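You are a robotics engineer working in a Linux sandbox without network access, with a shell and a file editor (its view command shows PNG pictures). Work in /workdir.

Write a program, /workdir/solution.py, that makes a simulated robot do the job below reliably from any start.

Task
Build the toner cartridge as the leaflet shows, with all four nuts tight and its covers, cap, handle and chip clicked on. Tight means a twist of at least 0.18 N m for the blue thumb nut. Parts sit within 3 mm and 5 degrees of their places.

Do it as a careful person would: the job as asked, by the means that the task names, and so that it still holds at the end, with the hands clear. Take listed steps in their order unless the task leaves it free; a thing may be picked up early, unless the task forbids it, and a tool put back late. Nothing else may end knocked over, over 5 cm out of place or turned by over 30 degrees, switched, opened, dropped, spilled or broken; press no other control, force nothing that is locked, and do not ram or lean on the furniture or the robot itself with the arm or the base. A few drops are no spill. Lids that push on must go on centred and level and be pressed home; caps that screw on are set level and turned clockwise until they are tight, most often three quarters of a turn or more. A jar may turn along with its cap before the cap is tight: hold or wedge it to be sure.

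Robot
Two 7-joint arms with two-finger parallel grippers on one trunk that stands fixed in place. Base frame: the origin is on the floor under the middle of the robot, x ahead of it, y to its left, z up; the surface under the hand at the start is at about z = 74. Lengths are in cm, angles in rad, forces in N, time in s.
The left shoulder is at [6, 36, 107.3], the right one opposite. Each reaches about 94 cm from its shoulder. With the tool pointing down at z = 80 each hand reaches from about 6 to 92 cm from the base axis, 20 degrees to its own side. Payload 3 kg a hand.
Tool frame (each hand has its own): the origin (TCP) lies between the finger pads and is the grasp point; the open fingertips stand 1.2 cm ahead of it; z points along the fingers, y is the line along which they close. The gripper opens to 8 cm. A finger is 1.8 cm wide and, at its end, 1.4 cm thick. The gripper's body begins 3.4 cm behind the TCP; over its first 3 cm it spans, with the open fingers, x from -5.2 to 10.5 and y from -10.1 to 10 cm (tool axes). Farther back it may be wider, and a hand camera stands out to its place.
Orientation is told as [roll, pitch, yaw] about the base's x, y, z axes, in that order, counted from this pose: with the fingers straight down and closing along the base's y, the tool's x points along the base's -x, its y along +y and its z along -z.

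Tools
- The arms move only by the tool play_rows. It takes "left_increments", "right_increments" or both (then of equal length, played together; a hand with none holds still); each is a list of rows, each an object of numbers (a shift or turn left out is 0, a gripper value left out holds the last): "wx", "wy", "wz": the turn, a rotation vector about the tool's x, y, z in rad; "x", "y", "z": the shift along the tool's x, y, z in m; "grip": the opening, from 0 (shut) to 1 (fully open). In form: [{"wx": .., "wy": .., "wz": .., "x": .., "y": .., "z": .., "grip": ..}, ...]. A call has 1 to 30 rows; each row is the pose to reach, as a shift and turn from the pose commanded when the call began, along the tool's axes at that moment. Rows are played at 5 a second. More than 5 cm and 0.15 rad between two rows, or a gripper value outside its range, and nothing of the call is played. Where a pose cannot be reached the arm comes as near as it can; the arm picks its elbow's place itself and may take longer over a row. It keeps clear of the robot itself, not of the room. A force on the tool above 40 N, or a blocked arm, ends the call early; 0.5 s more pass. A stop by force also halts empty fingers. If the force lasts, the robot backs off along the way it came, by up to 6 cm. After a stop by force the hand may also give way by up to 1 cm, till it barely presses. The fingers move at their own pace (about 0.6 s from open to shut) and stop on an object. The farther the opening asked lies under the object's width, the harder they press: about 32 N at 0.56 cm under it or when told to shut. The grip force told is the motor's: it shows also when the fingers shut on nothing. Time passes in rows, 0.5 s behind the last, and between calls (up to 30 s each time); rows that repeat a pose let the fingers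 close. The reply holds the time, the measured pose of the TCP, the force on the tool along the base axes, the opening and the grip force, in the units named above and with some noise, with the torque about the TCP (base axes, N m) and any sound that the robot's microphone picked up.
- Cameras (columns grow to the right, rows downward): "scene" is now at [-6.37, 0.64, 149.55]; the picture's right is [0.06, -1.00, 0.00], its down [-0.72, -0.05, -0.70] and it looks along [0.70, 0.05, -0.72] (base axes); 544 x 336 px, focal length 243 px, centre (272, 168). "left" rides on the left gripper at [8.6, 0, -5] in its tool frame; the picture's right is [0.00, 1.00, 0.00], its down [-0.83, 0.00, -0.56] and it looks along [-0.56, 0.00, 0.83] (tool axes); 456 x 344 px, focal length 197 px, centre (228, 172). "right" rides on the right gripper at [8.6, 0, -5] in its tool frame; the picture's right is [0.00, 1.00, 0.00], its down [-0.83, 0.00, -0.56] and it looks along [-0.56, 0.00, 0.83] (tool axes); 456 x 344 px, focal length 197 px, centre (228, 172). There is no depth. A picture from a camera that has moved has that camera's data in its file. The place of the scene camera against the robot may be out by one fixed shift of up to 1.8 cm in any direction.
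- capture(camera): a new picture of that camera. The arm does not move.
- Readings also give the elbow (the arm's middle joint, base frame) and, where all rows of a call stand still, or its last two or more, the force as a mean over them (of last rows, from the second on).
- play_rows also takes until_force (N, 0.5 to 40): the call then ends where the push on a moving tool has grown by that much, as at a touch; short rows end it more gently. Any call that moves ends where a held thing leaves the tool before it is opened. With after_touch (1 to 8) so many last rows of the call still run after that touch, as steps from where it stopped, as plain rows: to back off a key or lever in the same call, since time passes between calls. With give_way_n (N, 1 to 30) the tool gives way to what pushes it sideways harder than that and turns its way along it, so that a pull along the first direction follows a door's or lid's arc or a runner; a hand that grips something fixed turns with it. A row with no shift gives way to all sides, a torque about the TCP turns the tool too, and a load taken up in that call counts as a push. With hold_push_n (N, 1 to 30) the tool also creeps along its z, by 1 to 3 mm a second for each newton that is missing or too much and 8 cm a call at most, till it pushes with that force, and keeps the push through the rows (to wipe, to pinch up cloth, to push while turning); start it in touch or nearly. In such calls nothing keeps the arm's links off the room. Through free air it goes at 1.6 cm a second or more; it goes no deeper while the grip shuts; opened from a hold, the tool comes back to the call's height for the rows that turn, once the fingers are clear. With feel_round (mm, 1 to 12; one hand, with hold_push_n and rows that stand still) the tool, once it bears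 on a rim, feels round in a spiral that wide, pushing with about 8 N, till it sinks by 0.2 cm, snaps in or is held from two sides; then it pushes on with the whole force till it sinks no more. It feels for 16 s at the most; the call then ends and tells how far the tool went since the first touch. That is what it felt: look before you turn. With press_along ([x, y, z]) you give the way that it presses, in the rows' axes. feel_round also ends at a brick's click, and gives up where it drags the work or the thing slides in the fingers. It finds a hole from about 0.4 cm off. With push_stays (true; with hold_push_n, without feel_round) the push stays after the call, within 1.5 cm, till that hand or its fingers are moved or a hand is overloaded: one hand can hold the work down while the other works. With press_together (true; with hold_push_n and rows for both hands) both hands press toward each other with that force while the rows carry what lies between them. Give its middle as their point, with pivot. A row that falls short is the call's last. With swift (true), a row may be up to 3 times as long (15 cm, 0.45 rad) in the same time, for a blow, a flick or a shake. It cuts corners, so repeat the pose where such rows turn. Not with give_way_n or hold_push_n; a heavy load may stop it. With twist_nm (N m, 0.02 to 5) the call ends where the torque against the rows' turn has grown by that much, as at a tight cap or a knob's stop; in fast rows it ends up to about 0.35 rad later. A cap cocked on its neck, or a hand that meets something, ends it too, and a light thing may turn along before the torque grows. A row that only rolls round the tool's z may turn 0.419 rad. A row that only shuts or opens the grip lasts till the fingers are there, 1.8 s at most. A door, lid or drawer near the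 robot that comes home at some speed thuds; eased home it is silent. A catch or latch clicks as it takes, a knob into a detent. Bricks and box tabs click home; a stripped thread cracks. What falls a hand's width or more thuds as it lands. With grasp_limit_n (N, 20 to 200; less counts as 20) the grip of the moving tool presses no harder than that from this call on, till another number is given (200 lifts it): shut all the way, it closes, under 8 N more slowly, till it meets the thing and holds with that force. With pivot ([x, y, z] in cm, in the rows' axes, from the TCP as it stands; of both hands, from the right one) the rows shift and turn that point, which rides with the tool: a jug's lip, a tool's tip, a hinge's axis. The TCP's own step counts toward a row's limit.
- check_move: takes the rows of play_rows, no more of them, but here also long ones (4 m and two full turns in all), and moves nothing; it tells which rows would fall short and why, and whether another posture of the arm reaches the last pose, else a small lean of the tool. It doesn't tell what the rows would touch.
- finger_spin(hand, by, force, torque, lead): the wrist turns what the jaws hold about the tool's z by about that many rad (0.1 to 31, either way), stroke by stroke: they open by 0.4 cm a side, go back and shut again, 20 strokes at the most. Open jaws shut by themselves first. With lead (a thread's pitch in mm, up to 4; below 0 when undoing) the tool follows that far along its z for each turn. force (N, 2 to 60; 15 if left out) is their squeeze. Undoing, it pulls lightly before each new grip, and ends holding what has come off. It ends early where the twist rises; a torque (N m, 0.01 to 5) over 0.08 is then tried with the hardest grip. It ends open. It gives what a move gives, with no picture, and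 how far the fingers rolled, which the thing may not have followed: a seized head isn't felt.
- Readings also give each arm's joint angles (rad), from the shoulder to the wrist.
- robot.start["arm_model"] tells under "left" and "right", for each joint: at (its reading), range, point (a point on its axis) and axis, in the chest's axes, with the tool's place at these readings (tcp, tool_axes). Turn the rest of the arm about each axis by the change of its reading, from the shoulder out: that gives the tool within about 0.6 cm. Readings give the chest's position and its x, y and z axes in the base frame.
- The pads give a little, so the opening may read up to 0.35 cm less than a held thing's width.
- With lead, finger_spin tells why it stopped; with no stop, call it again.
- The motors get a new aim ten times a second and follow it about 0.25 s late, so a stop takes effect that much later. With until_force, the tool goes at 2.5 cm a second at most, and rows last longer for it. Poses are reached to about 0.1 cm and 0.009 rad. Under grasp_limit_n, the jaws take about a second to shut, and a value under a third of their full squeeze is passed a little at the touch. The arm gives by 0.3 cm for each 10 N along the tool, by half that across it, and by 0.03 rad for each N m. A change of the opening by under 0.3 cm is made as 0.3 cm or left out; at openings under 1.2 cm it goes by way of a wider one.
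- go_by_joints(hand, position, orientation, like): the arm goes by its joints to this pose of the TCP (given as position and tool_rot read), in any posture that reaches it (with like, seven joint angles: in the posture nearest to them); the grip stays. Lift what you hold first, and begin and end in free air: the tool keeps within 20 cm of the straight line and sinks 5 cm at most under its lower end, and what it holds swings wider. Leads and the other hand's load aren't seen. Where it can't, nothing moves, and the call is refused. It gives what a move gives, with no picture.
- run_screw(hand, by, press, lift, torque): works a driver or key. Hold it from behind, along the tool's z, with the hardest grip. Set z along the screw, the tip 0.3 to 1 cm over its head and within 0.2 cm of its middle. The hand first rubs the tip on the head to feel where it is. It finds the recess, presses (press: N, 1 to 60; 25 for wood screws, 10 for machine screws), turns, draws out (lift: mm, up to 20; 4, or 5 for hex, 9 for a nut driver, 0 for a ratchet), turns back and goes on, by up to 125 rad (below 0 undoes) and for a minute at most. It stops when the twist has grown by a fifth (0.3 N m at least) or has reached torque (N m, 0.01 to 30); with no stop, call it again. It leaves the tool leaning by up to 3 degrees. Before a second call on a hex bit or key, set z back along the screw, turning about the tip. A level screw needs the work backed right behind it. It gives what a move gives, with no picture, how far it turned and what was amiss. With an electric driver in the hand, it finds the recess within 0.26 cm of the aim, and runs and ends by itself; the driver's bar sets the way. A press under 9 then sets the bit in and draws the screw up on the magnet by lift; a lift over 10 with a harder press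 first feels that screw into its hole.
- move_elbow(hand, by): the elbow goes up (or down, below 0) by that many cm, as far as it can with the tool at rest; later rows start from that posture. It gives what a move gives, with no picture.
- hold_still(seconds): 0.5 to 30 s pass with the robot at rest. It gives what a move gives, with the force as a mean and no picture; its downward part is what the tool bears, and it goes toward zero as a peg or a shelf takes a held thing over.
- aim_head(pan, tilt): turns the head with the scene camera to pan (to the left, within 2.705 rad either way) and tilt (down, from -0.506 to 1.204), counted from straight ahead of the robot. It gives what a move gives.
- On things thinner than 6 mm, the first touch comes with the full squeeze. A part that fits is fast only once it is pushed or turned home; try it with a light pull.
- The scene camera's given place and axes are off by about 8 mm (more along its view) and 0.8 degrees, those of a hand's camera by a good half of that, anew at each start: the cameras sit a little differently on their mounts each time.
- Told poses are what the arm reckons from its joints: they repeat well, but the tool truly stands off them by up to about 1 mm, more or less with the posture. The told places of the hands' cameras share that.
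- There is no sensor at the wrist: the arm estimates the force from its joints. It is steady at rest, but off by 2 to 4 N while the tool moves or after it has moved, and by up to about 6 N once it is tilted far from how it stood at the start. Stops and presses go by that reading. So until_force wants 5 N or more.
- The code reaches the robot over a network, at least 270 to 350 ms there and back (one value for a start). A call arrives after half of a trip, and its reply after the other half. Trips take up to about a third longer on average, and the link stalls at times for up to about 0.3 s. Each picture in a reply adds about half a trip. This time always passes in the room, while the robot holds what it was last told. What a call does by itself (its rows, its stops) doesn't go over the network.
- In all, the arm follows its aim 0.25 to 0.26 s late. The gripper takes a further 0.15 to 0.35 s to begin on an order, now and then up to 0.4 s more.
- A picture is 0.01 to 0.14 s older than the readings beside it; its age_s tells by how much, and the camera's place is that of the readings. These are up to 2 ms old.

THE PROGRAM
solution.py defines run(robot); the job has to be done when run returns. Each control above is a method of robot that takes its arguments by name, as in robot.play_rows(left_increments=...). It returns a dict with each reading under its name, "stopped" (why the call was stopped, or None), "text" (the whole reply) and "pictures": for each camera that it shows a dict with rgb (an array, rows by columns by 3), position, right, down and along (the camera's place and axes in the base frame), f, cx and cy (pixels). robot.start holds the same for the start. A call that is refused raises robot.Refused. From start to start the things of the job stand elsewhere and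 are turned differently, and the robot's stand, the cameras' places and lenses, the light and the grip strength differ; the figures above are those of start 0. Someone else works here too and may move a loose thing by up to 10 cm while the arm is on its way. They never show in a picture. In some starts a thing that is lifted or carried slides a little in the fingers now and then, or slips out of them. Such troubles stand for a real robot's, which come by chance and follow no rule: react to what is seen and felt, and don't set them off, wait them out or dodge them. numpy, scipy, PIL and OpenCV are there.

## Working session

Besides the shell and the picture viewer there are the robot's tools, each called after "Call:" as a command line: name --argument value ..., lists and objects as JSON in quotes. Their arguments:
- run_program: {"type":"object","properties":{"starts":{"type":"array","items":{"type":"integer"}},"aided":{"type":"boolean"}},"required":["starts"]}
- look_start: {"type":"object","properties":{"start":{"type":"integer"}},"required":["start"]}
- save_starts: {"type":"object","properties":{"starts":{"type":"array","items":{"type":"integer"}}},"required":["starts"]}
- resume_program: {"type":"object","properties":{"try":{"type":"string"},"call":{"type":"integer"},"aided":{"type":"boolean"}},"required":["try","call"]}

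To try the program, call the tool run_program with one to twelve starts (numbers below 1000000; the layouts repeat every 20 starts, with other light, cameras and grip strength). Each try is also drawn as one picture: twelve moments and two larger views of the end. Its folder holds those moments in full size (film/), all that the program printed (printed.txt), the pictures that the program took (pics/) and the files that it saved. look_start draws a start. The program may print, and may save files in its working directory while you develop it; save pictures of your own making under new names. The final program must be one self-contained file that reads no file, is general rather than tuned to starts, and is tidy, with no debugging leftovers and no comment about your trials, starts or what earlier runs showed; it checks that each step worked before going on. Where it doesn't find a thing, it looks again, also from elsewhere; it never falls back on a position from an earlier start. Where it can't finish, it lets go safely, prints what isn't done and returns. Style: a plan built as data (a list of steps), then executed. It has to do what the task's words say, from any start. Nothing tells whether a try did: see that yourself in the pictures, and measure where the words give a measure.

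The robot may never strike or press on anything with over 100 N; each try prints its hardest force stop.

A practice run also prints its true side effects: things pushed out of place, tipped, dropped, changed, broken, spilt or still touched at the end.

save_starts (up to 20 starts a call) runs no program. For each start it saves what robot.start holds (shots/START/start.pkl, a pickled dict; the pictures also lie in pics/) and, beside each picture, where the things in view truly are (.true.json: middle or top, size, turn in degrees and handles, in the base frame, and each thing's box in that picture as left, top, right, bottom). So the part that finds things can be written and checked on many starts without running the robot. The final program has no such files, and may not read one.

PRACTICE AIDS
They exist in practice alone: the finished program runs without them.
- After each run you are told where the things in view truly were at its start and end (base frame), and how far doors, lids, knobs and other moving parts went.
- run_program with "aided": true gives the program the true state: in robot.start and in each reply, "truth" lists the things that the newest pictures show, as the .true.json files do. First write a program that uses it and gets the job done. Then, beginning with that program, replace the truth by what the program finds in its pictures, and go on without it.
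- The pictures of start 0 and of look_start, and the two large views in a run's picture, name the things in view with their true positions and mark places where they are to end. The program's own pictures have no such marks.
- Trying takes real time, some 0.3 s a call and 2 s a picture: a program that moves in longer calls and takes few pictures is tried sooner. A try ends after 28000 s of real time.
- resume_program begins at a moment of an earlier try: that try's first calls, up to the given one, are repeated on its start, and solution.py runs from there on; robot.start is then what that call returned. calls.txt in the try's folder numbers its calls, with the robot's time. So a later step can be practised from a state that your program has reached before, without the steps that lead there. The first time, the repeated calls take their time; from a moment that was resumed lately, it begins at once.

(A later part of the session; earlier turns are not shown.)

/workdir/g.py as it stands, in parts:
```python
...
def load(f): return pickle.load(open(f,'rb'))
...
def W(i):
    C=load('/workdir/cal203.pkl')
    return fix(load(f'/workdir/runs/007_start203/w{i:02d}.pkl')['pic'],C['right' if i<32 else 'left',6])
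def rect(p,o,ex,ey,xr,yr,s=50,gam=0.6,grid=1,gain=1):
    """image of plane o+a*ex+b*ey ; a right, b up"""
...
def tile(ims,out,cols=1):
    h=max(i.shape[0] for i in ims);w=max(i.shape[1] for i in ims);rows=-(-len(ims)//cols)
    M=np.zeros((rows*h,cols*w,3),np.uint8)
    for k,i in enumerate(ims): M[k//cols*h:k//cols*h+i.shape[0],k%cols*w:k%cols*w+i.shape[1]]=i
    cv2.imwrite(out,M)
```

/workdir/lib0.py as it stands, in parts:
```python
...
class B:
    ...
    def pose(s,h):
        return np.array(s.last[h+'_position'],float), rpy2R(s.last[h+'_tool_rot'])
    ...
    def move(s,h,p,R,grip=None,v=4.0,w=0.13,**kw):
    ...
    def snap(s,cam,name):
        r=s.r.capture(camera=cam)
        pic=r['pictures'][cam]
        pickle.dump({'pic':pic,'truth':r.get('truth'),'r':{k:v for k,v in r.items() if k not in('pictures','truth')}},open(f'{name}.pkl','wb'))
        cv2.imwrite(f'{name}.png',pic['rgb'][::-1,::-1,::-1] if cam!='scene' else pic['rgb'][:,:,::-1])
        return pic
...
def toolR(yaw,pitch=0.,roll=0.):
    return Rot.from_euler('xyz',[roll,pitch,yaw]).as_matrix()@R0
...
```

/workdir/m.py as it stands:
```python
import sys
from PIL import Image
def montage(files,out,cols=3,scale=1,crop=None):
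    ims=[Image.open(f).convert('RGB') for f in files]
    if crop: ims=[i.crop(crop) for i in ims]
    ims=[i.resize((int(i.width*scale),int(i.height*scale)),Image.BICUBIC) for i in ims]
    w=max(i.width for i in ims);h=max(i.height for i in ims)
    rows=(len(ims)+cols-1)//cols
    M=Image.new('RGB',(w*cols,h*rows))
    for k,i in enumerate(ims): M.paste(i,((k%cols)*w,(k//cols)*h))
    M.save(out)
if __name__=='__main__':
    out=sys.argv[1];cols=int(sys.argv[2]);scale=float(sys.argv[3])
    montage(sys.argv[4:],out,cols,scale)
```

View /workdir/v/a.png

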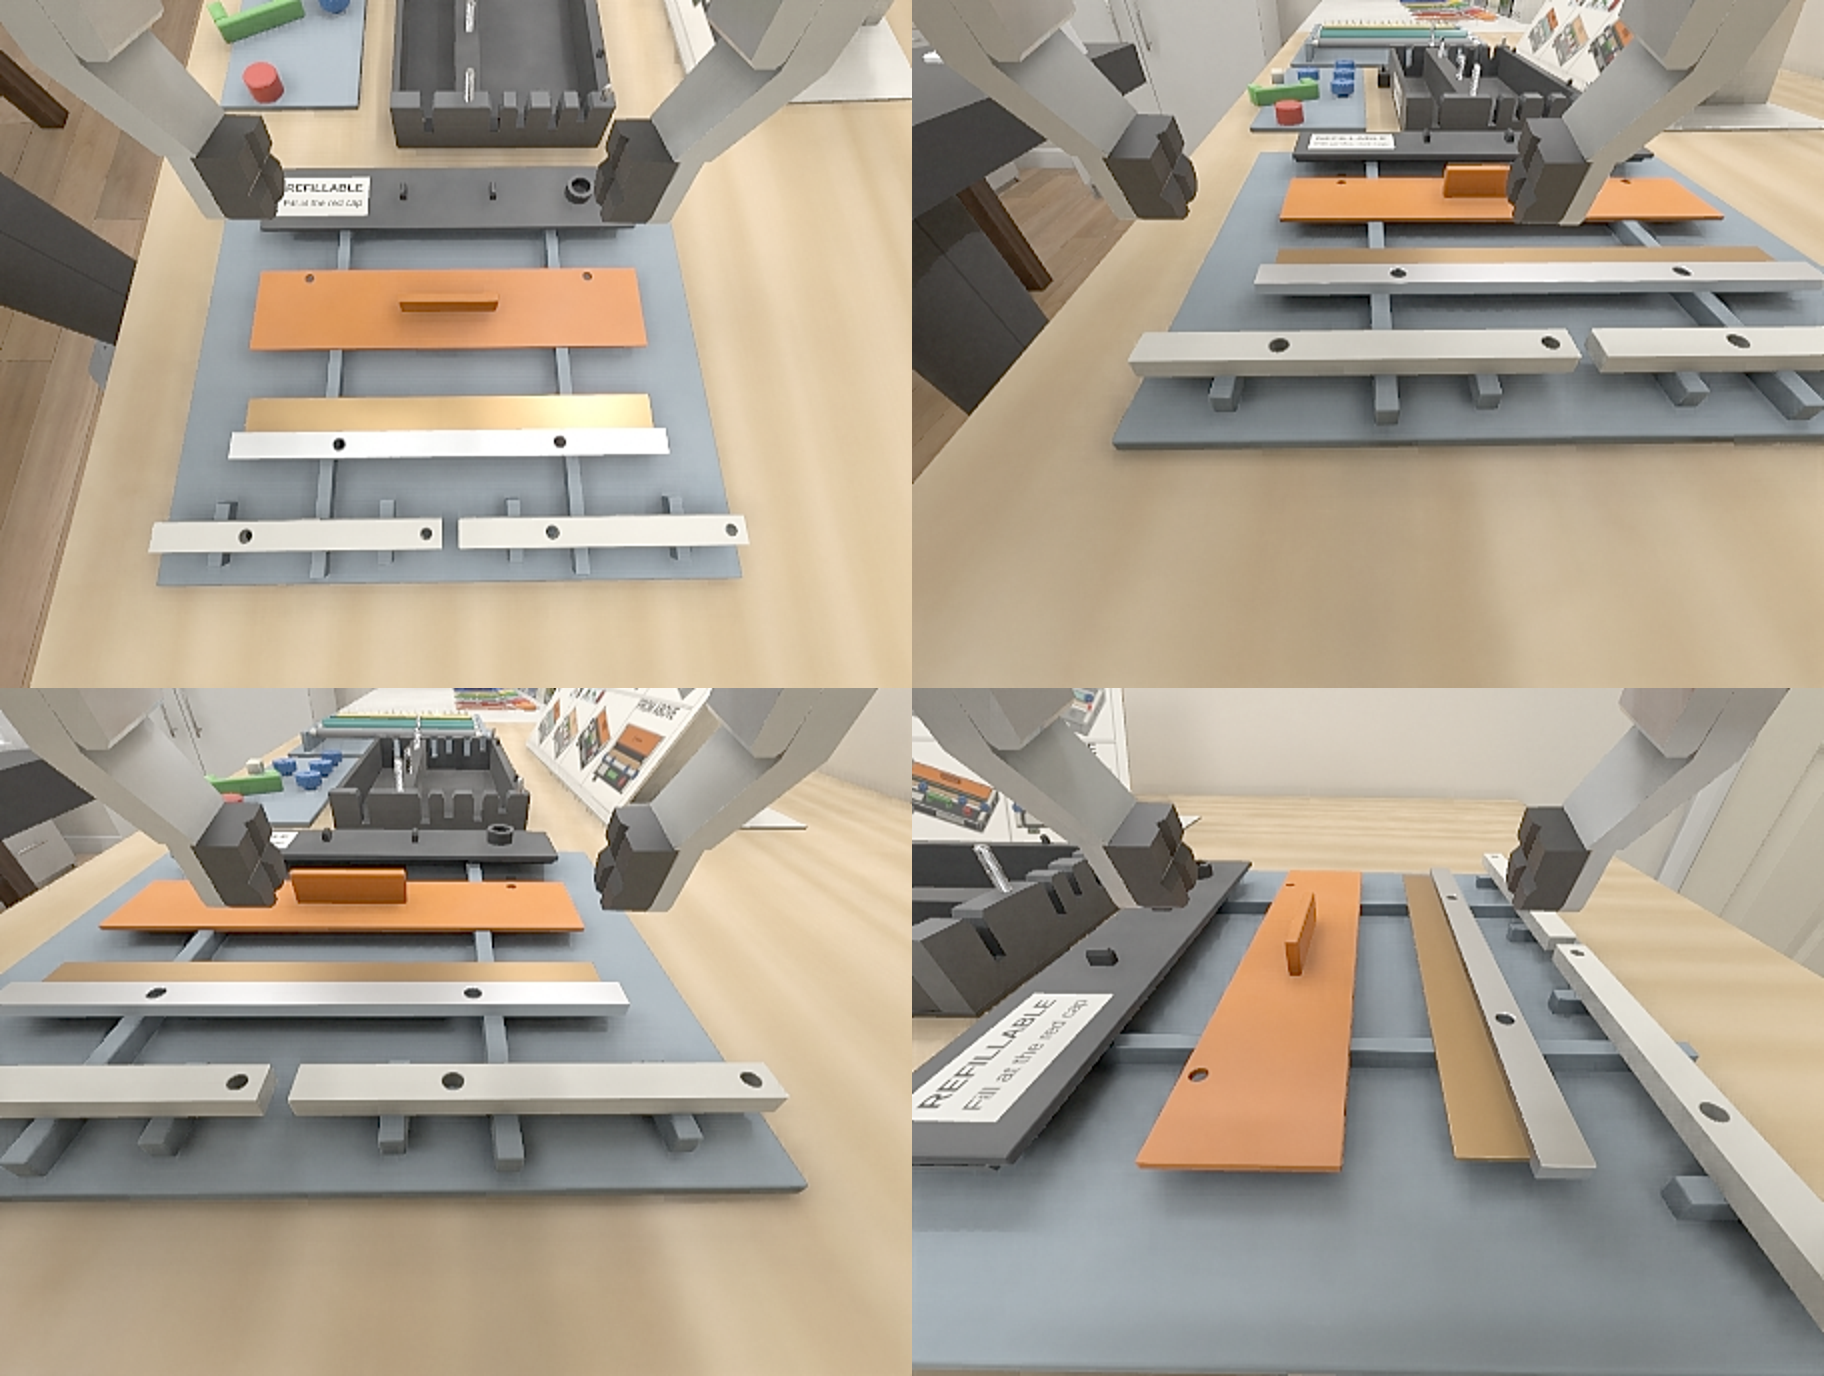

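View /workdir/v/b.png

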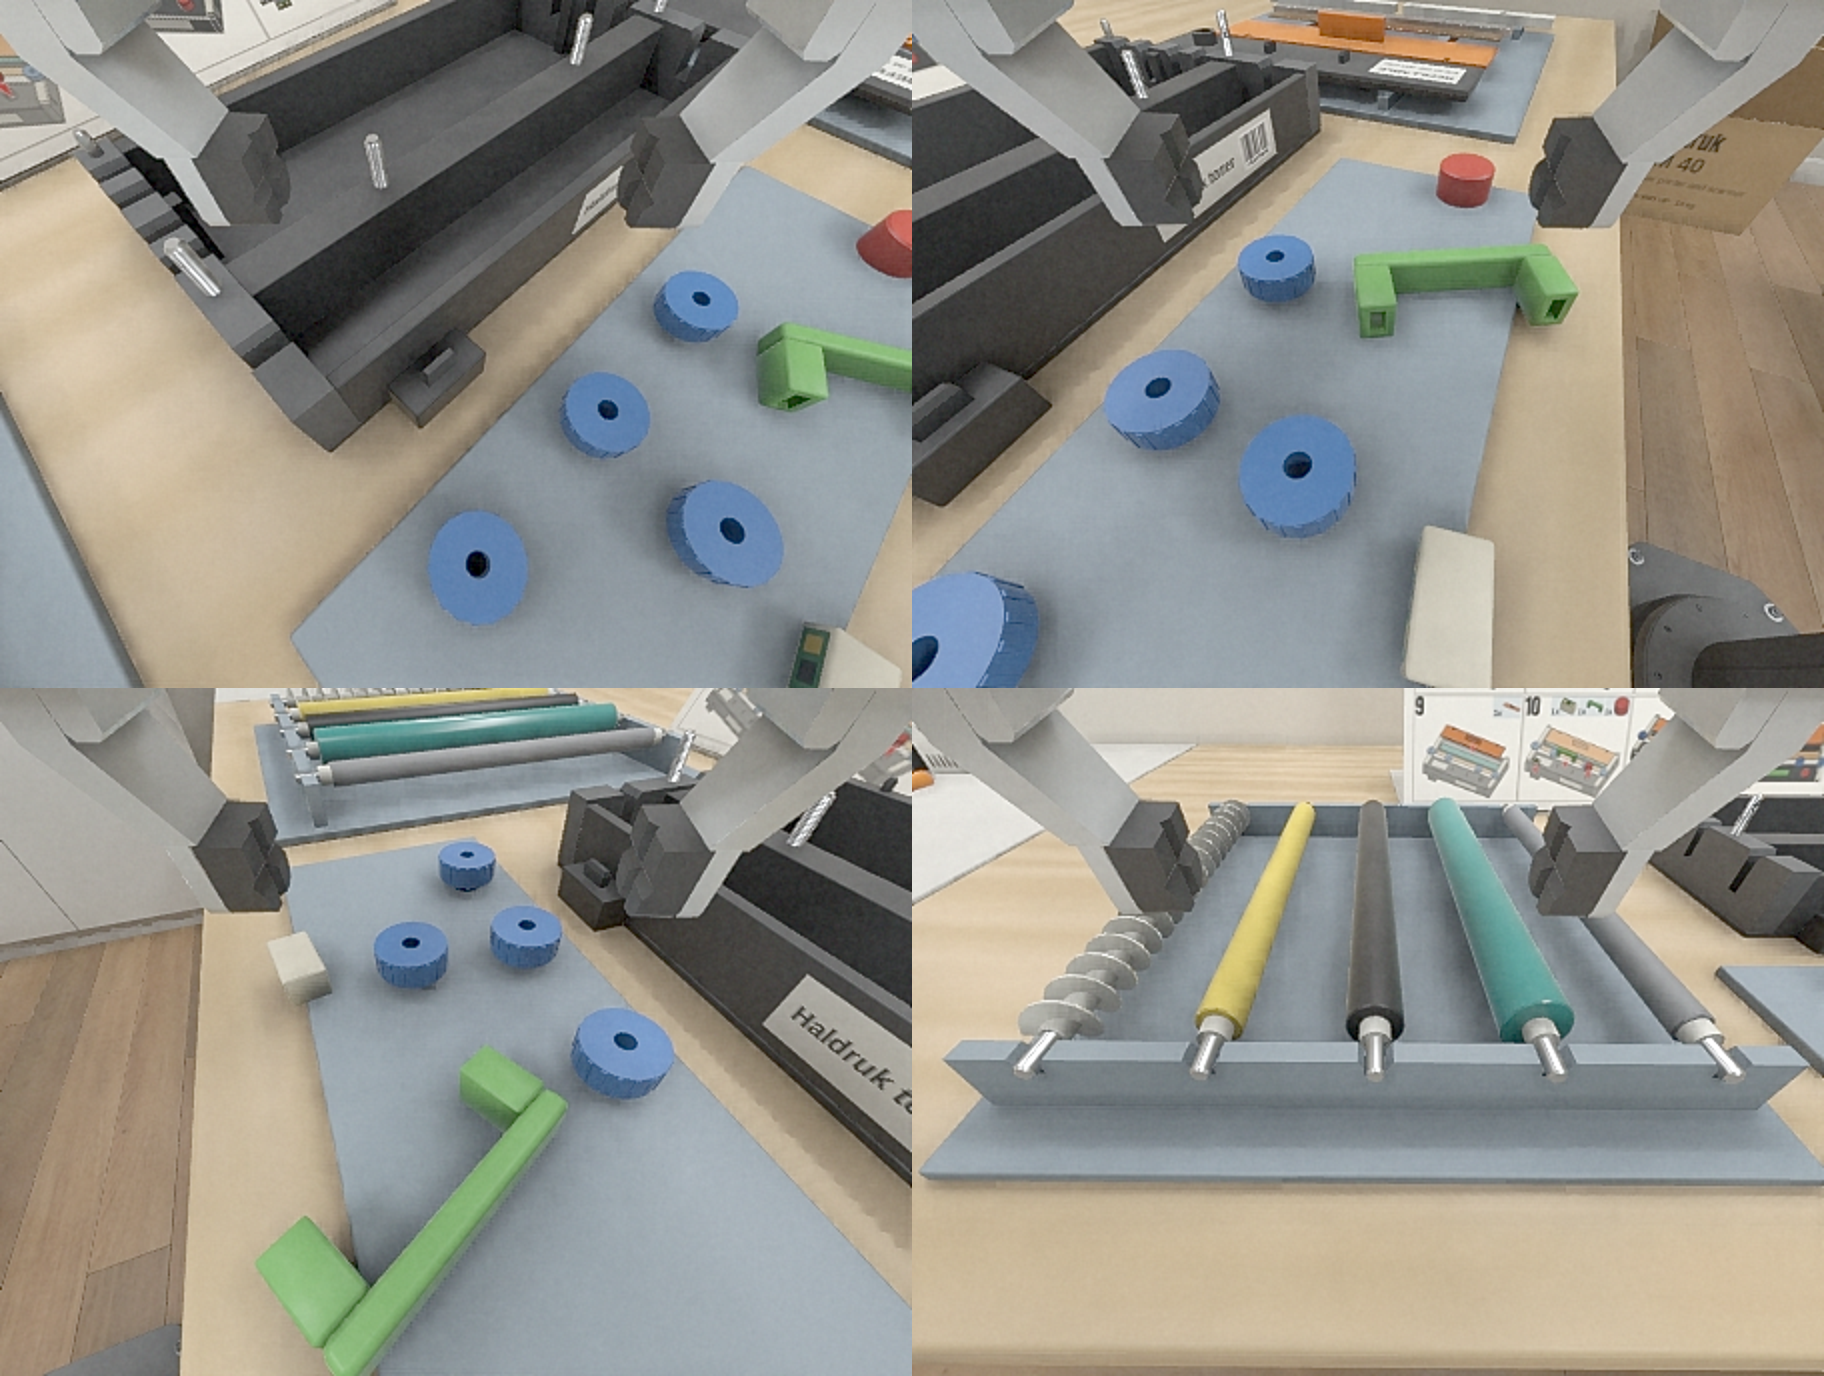

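```bash
cd /workdir
cat lib0.py > solution.py; cat >> solution.py <<'E'
def run(robot):
    import builtins
    b=B(robot)
    pr=builtins.print; builtins.print=lambda *a:None
    h='right'
    for k,(P,R) in enumerate([([55,-30,95],toolR(0.5)),([62,-20,90],toolR(1.5,-0.2)),([74,-5,90],toolR(0.))]):
        for it in range(5):
            b.move(h,P,R)
            p,Ra=b.pose(h)
            pr(k,np.round(p-P,2),np.round(Rot.from_matrix(Ra@R.T).as_rotvec(),3),b.last['clock'],b.last[h+'_ft_force'])
    b.move(h,[60,-48,90],toolR(0))
    for g in (1,0.5,0.25,0):
        b.last=robot.play_rows(right_increments=[dict(grip=g)]*3); b.snap(h,f'g{g}'); pr(g,b.last['right_opening'],b.last['right_finger_force'],b.last['clock'])
    for pitch,x in ((0,60),(0.6,52),(0.8,52),(1.0,52),(1.2,52),(-0.3,66),(-0.45,66),(-0.6,66),(-0.8,66)):
        R=toolR(0,pitch)
        b.move(h,[x,-50,82],R)
        b.move(h,[x,-50,74],R,v=0.4,until_force=6)
        pr('pitch',pitch,b.pose(h)[0],b.last['right_tool_rot'],b.last['stopped'],b.last[h+'_ft_force'],b.last[h+'_moment'],b.last['clock'])
        b.move(h,[x,-50,82],R)
    b.move(h,[60,-30,92],toolR(1.57),grip=0.4)
    b.move(h,[63.6,2,84],toolR(1.57))
    b.move(h,[63.6,2,77.5],toolR(1.57),v=1,until_force=8)
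    b.last=robot.play_rows(right_increments=[dict(grip=0)]*3);pr(b.last['text'])
    pr(robot.hold_still(seconds=1)['right_ft_force'])
    b.move(h,[62.6,2,77.5],toolR(1.57),v=0.3,until_force=20);pr(b.last['stopped'],b.last['right_position'],b.last['right_ft_force'])
    b.move(h,[62.6,2,78.0],toolR(1.57),v=0.3,until_force=20);pr(b.last['stopped'],b.last['right_position'],b.last['right_ft_force'],b.last['right_moment'])
    b.move(h,[62.6,2,77.5],toolR(1.57),v=0.3,until_force=20)
    b.last=robot.play_rows(right_increments=[dict(grip=0.4)]*3)
    b.move(h,[62.6,2,90],toolR(1.57))
    b.snap(h,'e')
    builtins.print=pr
E
```

```text
(no output)
```

Call:
run_program --starts '[203]' --aided true

```text
start 203: the program ran to its end; ended at 117 s after 62 calls; force stops 1, the hardest at 40 N; side effects: none; picture: runs/008_start203/film.png
truly, at the start (base frame, cm): cartridge housing middle [70.2, 4.8, 76.9], turned -90.0 degrees; toner auger middle [64.9, 50.1, 76.6], turned 0.0 degrees; supply roller middle [64.9, 44.9, 76.6], turned 0.0 degrees; developer roller middle [64.9, 39.7, 76.6], turned 0.0 degrees; imaging drum middle [64.9, 34.3, 76.6], turned 0.0 degrees; charge roller middle [64.9, 29.1, 76.6], turned 0.0 degrees; metering bar middle [67.0, -30.6, 75.8], turned 0.0 degrees; bearing bar middle [59.0, -36.2, 75.9], turned -90.0 degrees; bearing bar middle [75.0, -36.2, 75.9], turned -90.0 degrees; hopper lid middle [67.0, -15.3, 76.3], turned 0.0 degrees; drum guard middle [67.0, -23.2, 76.5], turned 0.0 degrees; blue thumb nut middle [57.4, 17.7, 75.3], turned -90.0 degrees; blue thumb nut middle [57.4, 5.7, 75.3], turned -90.0 degrees; blue thumb nut middle [57.4, 11.7, 75.3], turned -90.0 degrees; blue thumb nut middle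 [53.0, 12.2, 75.3], turned 139.0 degrees; filler cap middle [52.6, -3.8, 75.3], turned -146.0 degrees
truly, at the end (base frame, cm): cartridge housing middle [69.4, 4.8, 76.9], turned -90.0 degrees; toner auger middle [64.9, 50.1, 76.6], turned 0.0 degrees; supply roller middle [64.9, 44.9, 76.6], turned 0.0 degrees; developer roller middle [64.9, 39.7, 76.6], turned 0.0 degrees; imaging drum middle [64.9, 34.3, 76.6], turned 0.0 degrees; charge roller middle [64.9, 29.1, 76.6], turned 0.0 degrees; metering bar middle [67.0, -30.6, 75.8], turned 0.0 degrees; bearing bar middle [59.0, -36.2, 75.9], turned -90.0 degrees; bearing bar middle [75.0, -36.2, 75.9], turned -90.0 degrees; hopper lid middle [67.0, -15.3, 76.3], turned 0.0 degrees; drum guard middle [67.0, -23.2, 76.5], turned 0.0 degrees; blue thumb nut middle [57.4, 17.7, 75.3], turned -90.0 degrees; blue thumb nut middle [57.4, 5.7, 75.3], turned -90.0 degrees; blue thumb nut middle [57.4, 11.7, 75.3], turned -90.0 degrees; blue thumb nut middle [53.0, 12.2, 75.3], turned 139.0 degrees; filler cap middle [52.6, -3.8, 75.3], turned -146.0 degrees
ne, as far along as the tool got [-1.1, 3.2, 0.3] [-0.36, -0.23, 0.28] 53.9
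pitch 1.0 [ 52.02 -50.03  75.95] [-0.002, 0.998, -0.002] stopped in row 18 (right hand): the force on the tool changed by as much as was asked; the commanded pose now lies on the row's line, as far along as the tool got [-1.8, 3.3, 0.9] [-0.4, -0.5, 0.22] 60.6
pitch 1.2 [ 51.95 -49.99  77.22] [0.009, 1.197, 0.007] stopped in row 15 (right hand): the force on the tool changed by as much as was asked; the commanded pose now lies on the row's line, as far along as the tool got [-1.6, 3.0, 0.8] [-0.24, -0.3, 0.36] 66.8
pitch -0.3 [ 65.94 -50.05  75.46] [-0.003, -0.296, 0.004] stopped in row 18 (right hand): the force on the tool passed its limit at 40 N (the readings are from after the stop); the commanded pose is now the measured one [-0.9, -0.1, 0.2] [-0.01, -0.04, 0.12] 75.7
pitch -0.45 [ 66.03 -50.09  75.53] [0.004, -0.449, -0.007] stopped in row 18 (right hand): the force on the tool changed by as much as was asked; the commanded pose now lies on the row's line, as far along as the tool got [0.3, 0.2, 1.7] [0.01, -0.01, 0.23] 82.7
pitch -0.6 [ 66.04 -50.05  75.52] [0.002, -0.604, 0.0] stopped in row 19 (right hand): the force on the tool changed by as much as was asked; the commanded pose now lies on the row's line, as far along as the tool got [1.1, 0.2, 1.3] [-0.03, 0.09, 0.42] 89.9
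pitch -0.8 [ 66.04 -50.07  81.32] [0.002, -0.799, -0.004] None [0.8, -1.0, -0.4] [0.21, 0.26, 0.3] 94.1
clock: 106.8
left_position: [49.6, 23.8, 109.38]
left_tool_rot: [0.0, 0.0, 0.0]
left_ft_force: [0.4, -1.0, 0.6]
left_mean force: [0.52, -1.03, 0.62]
left_moment: [0.09, 0.03, -0.01]
left_opening: 7.99
left_finger_force: 0.2
left_joint angles: [0.099, -0.307, 0.161, 2.339, 0.054, 1.107, 0.229]
left_elbow: [4.1, 34.91, 139.9]
right_position: [63.57, 2.1, 77.63]
right_tool_rot: [0.0, -0.003, 1.567]
right_ft_force: [-0.4, 1.0, 0.0]
right_mean force: [-0.31, 1.02, 0.24]
right_moment: [-0.14, -0.15, 0.03]
right_opening: 0.58
right_finger_force: 43.9
right_joint angles: [0.087, 0.97, 0.597, 1.559, -0.675, 0.826, -0.616]
right_elbow: [35.41, -28.78, 119.5]
right joints allow a turn about the tool's z of: [3.491, -3.142]
chest position: [-0.01, 0.0, 107.29]
chest axes: [[1.0, 0.0, 0.0], [0.0, 1.0, 0.0], [0.0, 0.0, 1.0]]
head pan, tilt: [0.068, 0.82]
stops so far: 1, the hardest at 40 N
[-0.7, 1.3, 0.1]
None [62.73, 2.01, 77.65] [2.9, 0.2, 3.2]
None [62.44, 1.97, 77.67] [1.5, -0.3, -3.5] [0.32, 0.15, -0.08]
```

```bash
cd /workdir; head -24 runs/008_start203/printed.txt | cut -c1-110; python3 m.py v/a.png 2 1.5 runs/008_start203/g{1,0.5,0.25,0}.png
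```

```text
0 [-0.05 -0.09 -0.08] [0.004 0.002 0.001] 1.6 [1.2, -0.7, 0.5]
0 [0.08 0.06 0.07] [-0.001  0.002  0.003] 2.6 [1.3, 0.0, -0.3]
0 [-0.05 -0.04  0.  ] [-0.    -0.006 -0.006] 3.6 [1.0, 0.1, 0.3]
0 [-0.05  0.    0.02] [-0.001  0.004  0.006] 4.6 [0.6, 0.2, 0.4]
0 [0.07 0.01 0.04] [-0.002 -0.005 -0.004] 5.6 [0.0, 0.6, 0.8]
1 [-0.08  0.07 -0.04] [-0.004  0.003  0.004] 8.0 [0.3, -0.1, 0.7]
1 [ 0.04 -0.02 -0.07] [0.006 0.003 0.002] 9.1 [0.2, 1.2, 0.4]
1 [ 0.04 -0.05  0.01] [-0.002 -0.007 -0.009] 10.1 [0.6, 0.7, -0.5]
1 [-0.06  0.06  0.03] [-0.003  0.004 -0.   ] 11.1 [0.2, 0.8, 0.3]
1 [ 0.04 -0.06  0.03] [-0.003  0.004 -0.   ] 12.1 [-0.6, 0.8, -0.7]
2 [-0.16  0.14  0.13] [ 0.    -0.002  0.007] 15.4 [0.1, 0.0, 1.2]
2 [-0.01 -0.06 -0.13] [ 0.001 -0.002  0.002] 16.4 [1.2, 0.7, -0.4]
2 [ 0.   -0.01  0.07] [ 0.001 -0.002  0.002] 17.4 [1.2, 0.6, -0.5]
2 [ 0.    0.06 -0.03] [ 0.002 -0.002 -0.007] 18.5 [1.0, 0.7, -0.7]
2 [ 0.06 -0.02  0.05] [0.002 0.007 0.002] 19.5 [0.2, 0.6, -0.2]
1 7.99 0.0 25.6
0.5 4.01 0.0 27.8
0.25 1.99 0.0 30.1
0 0.0 34.2 32.5
pitch 0 [ 60.02 -49.93  75.24] [0.0, 0.0, -0.002] stopped in row 20 (right hand): the force on the tool change
pitch 0.6 [ 52.07 -50.    75.53] [0.007, 0.602, 0.0] stopped in row 19 (right hand): the force on the tool cha
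pitch 0.8 [ 52.07 -49.98  75.51] [0.001, 0.801, 0.0] stopped in row 19 (right hand): the force on the tool cha
pitch 1.0 [ 52.02 -50.03  75.95] [-0.002, 0.998, -0.002] stopped in row 18 (right hand): the force on the tool
pitch 1.2 [ 51.95 -49.99  77.22] [0.009, 1.197, 0.007] stopped in row 15 (right hand): the force on the tool c
```

View /workdir/v/a.png

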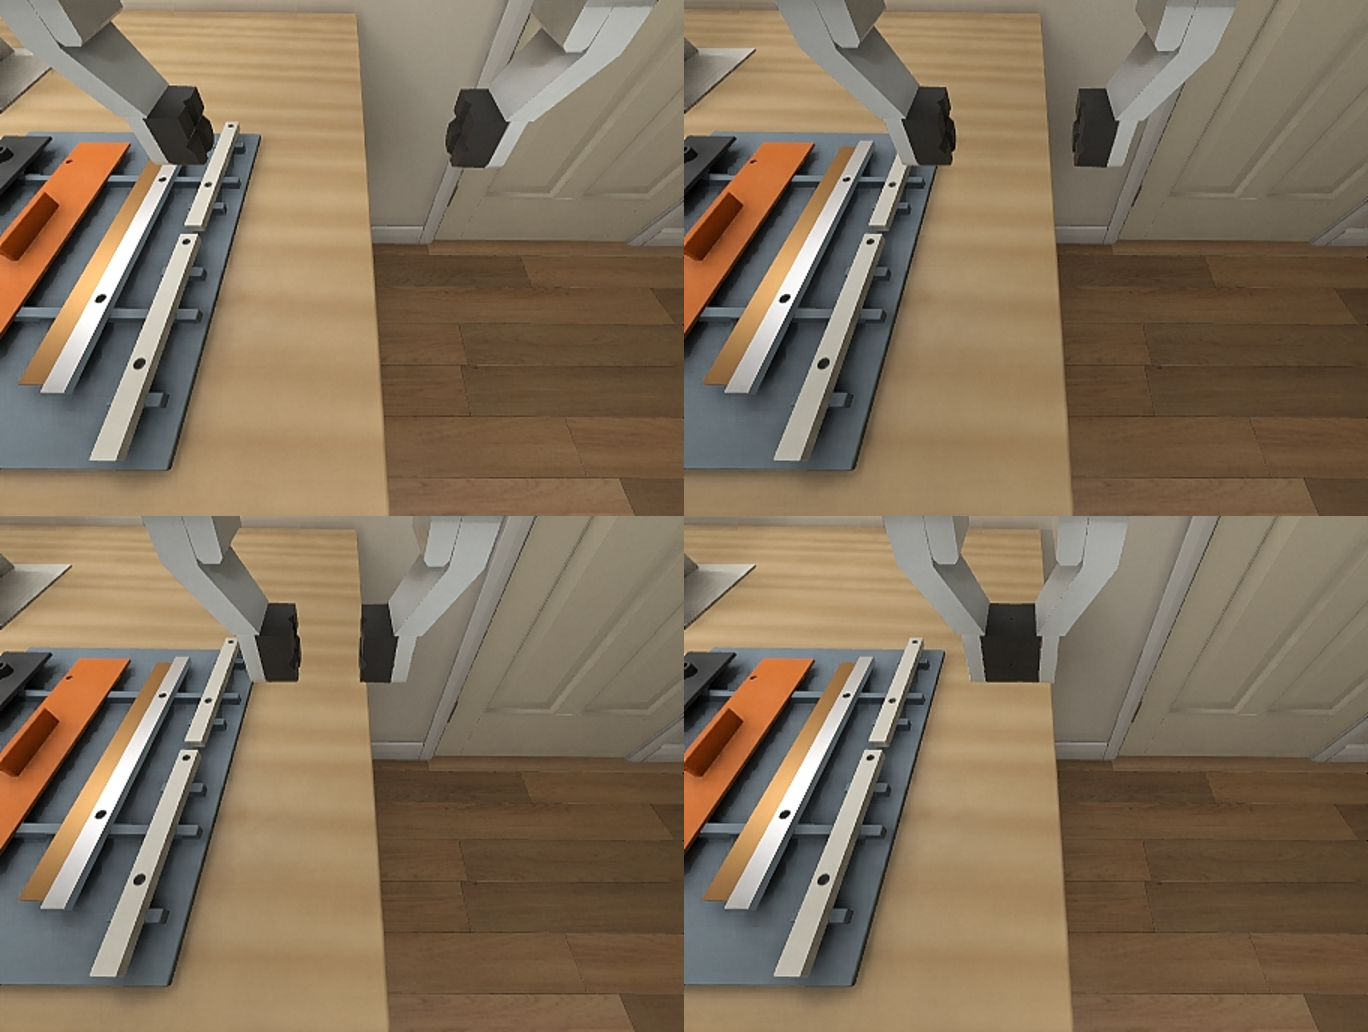

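```bash
cd /workdir
python3 - <<'E'
from g import *
ims=[rect(W(12),[67,-15.3,76.3],[1,0,0],[0,1,0],(-13.5,13.5),(-3.3,3.3),55,gain=1.3),
rect(W(19),[67,-23.2,75.7],[1,0,0],[0,1,0],(-13.5,13.5),(-3.3,3.3),55),
rect(W(19),[67,-30.6,76.1],[1,0,0],[0,1,0],(-13.5,13.5),(-3.3,3.3),55),
rect(W(19),[59,-36.2,76.3],[1,0,0],[0,1,0],(-13.5,13.5),(-3.3,3.3),55),
rect(W(53),[64.9,34.3,76.6],[1,0,0],[0,1,0],(-15,12),(-3.3,3.3),55)]
tile(ims,'v/a.png')
E
```

```text
(no output)
```

View /workdir/v/a.png

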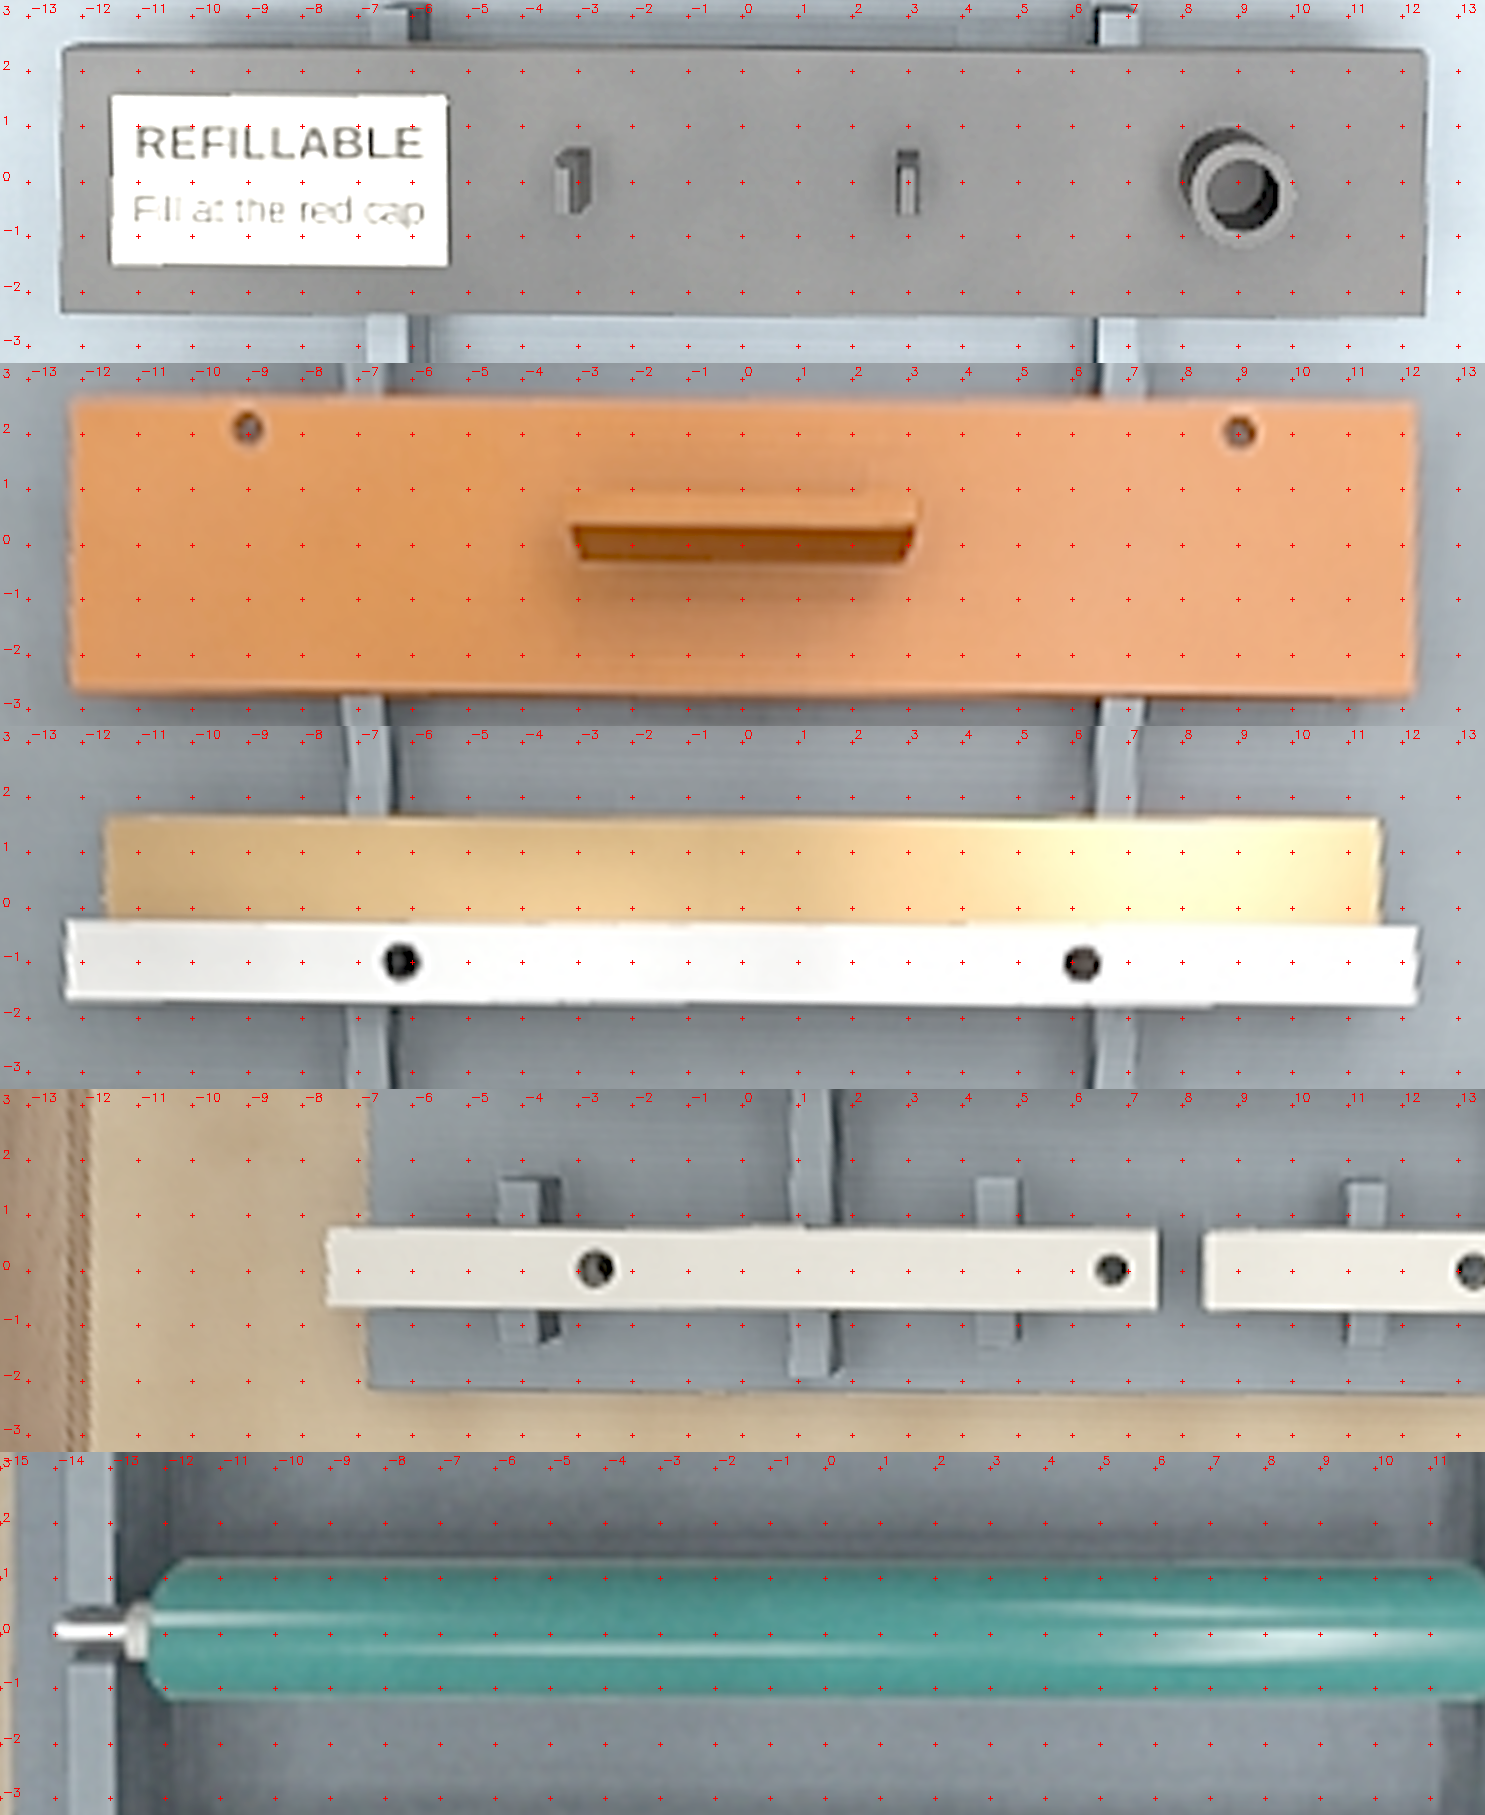

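```bash
cd /workdir
python3 - <<'E'
from g import *
import json
ims=[]
for s in (0,1,2,3,6,8,9,11,12,14,16,18):
    d=load(f'shots/{s}/start.pkl')
    im=rect(d['pictures']['scene'],[0,0,74.3],[0,-1,0],[1,0,0],(-45,35),(40,100),5.5,gam=0.9,grid=10)
    cv2.putText(im,str(s),(200,40),0,1,(255,0,0),2);ims.append(im)
tile(ims,'v/a.png',4)
for s in range(20):
    t=json.load(open(f'shots/{s}/pics/000_scene.true.json'))['things']
    print(s,[(x['name'][:4],x['tilt']) for x in t if x['tilt']],end='; ')
E
```

```text
0 []; 1 [('drum', 5), ('blue', 29)]; 2 [('fill', 20)]; 3 []; 4 []; 5 [('blue', 90), ('blue', 45), ('blue', 40)]; 6 [('blue', 38), ('blue', 38)]; 7 [('blue', 38)]; 8 []; 9 []; 10 [('drum', 6), ('blue', 4)]; 11 [('fill', 20)]; 12 [('blue', 4), ('blue', 29), ('fill', 17)]; 13 []; 14 [('blue', 38)]; 15 []; 16 [('blue', 90), ('blue', 38)]; 17 [('blue', 30), ('blue', 4)]; 18 []; 19 [('fill', 20)]; 
```

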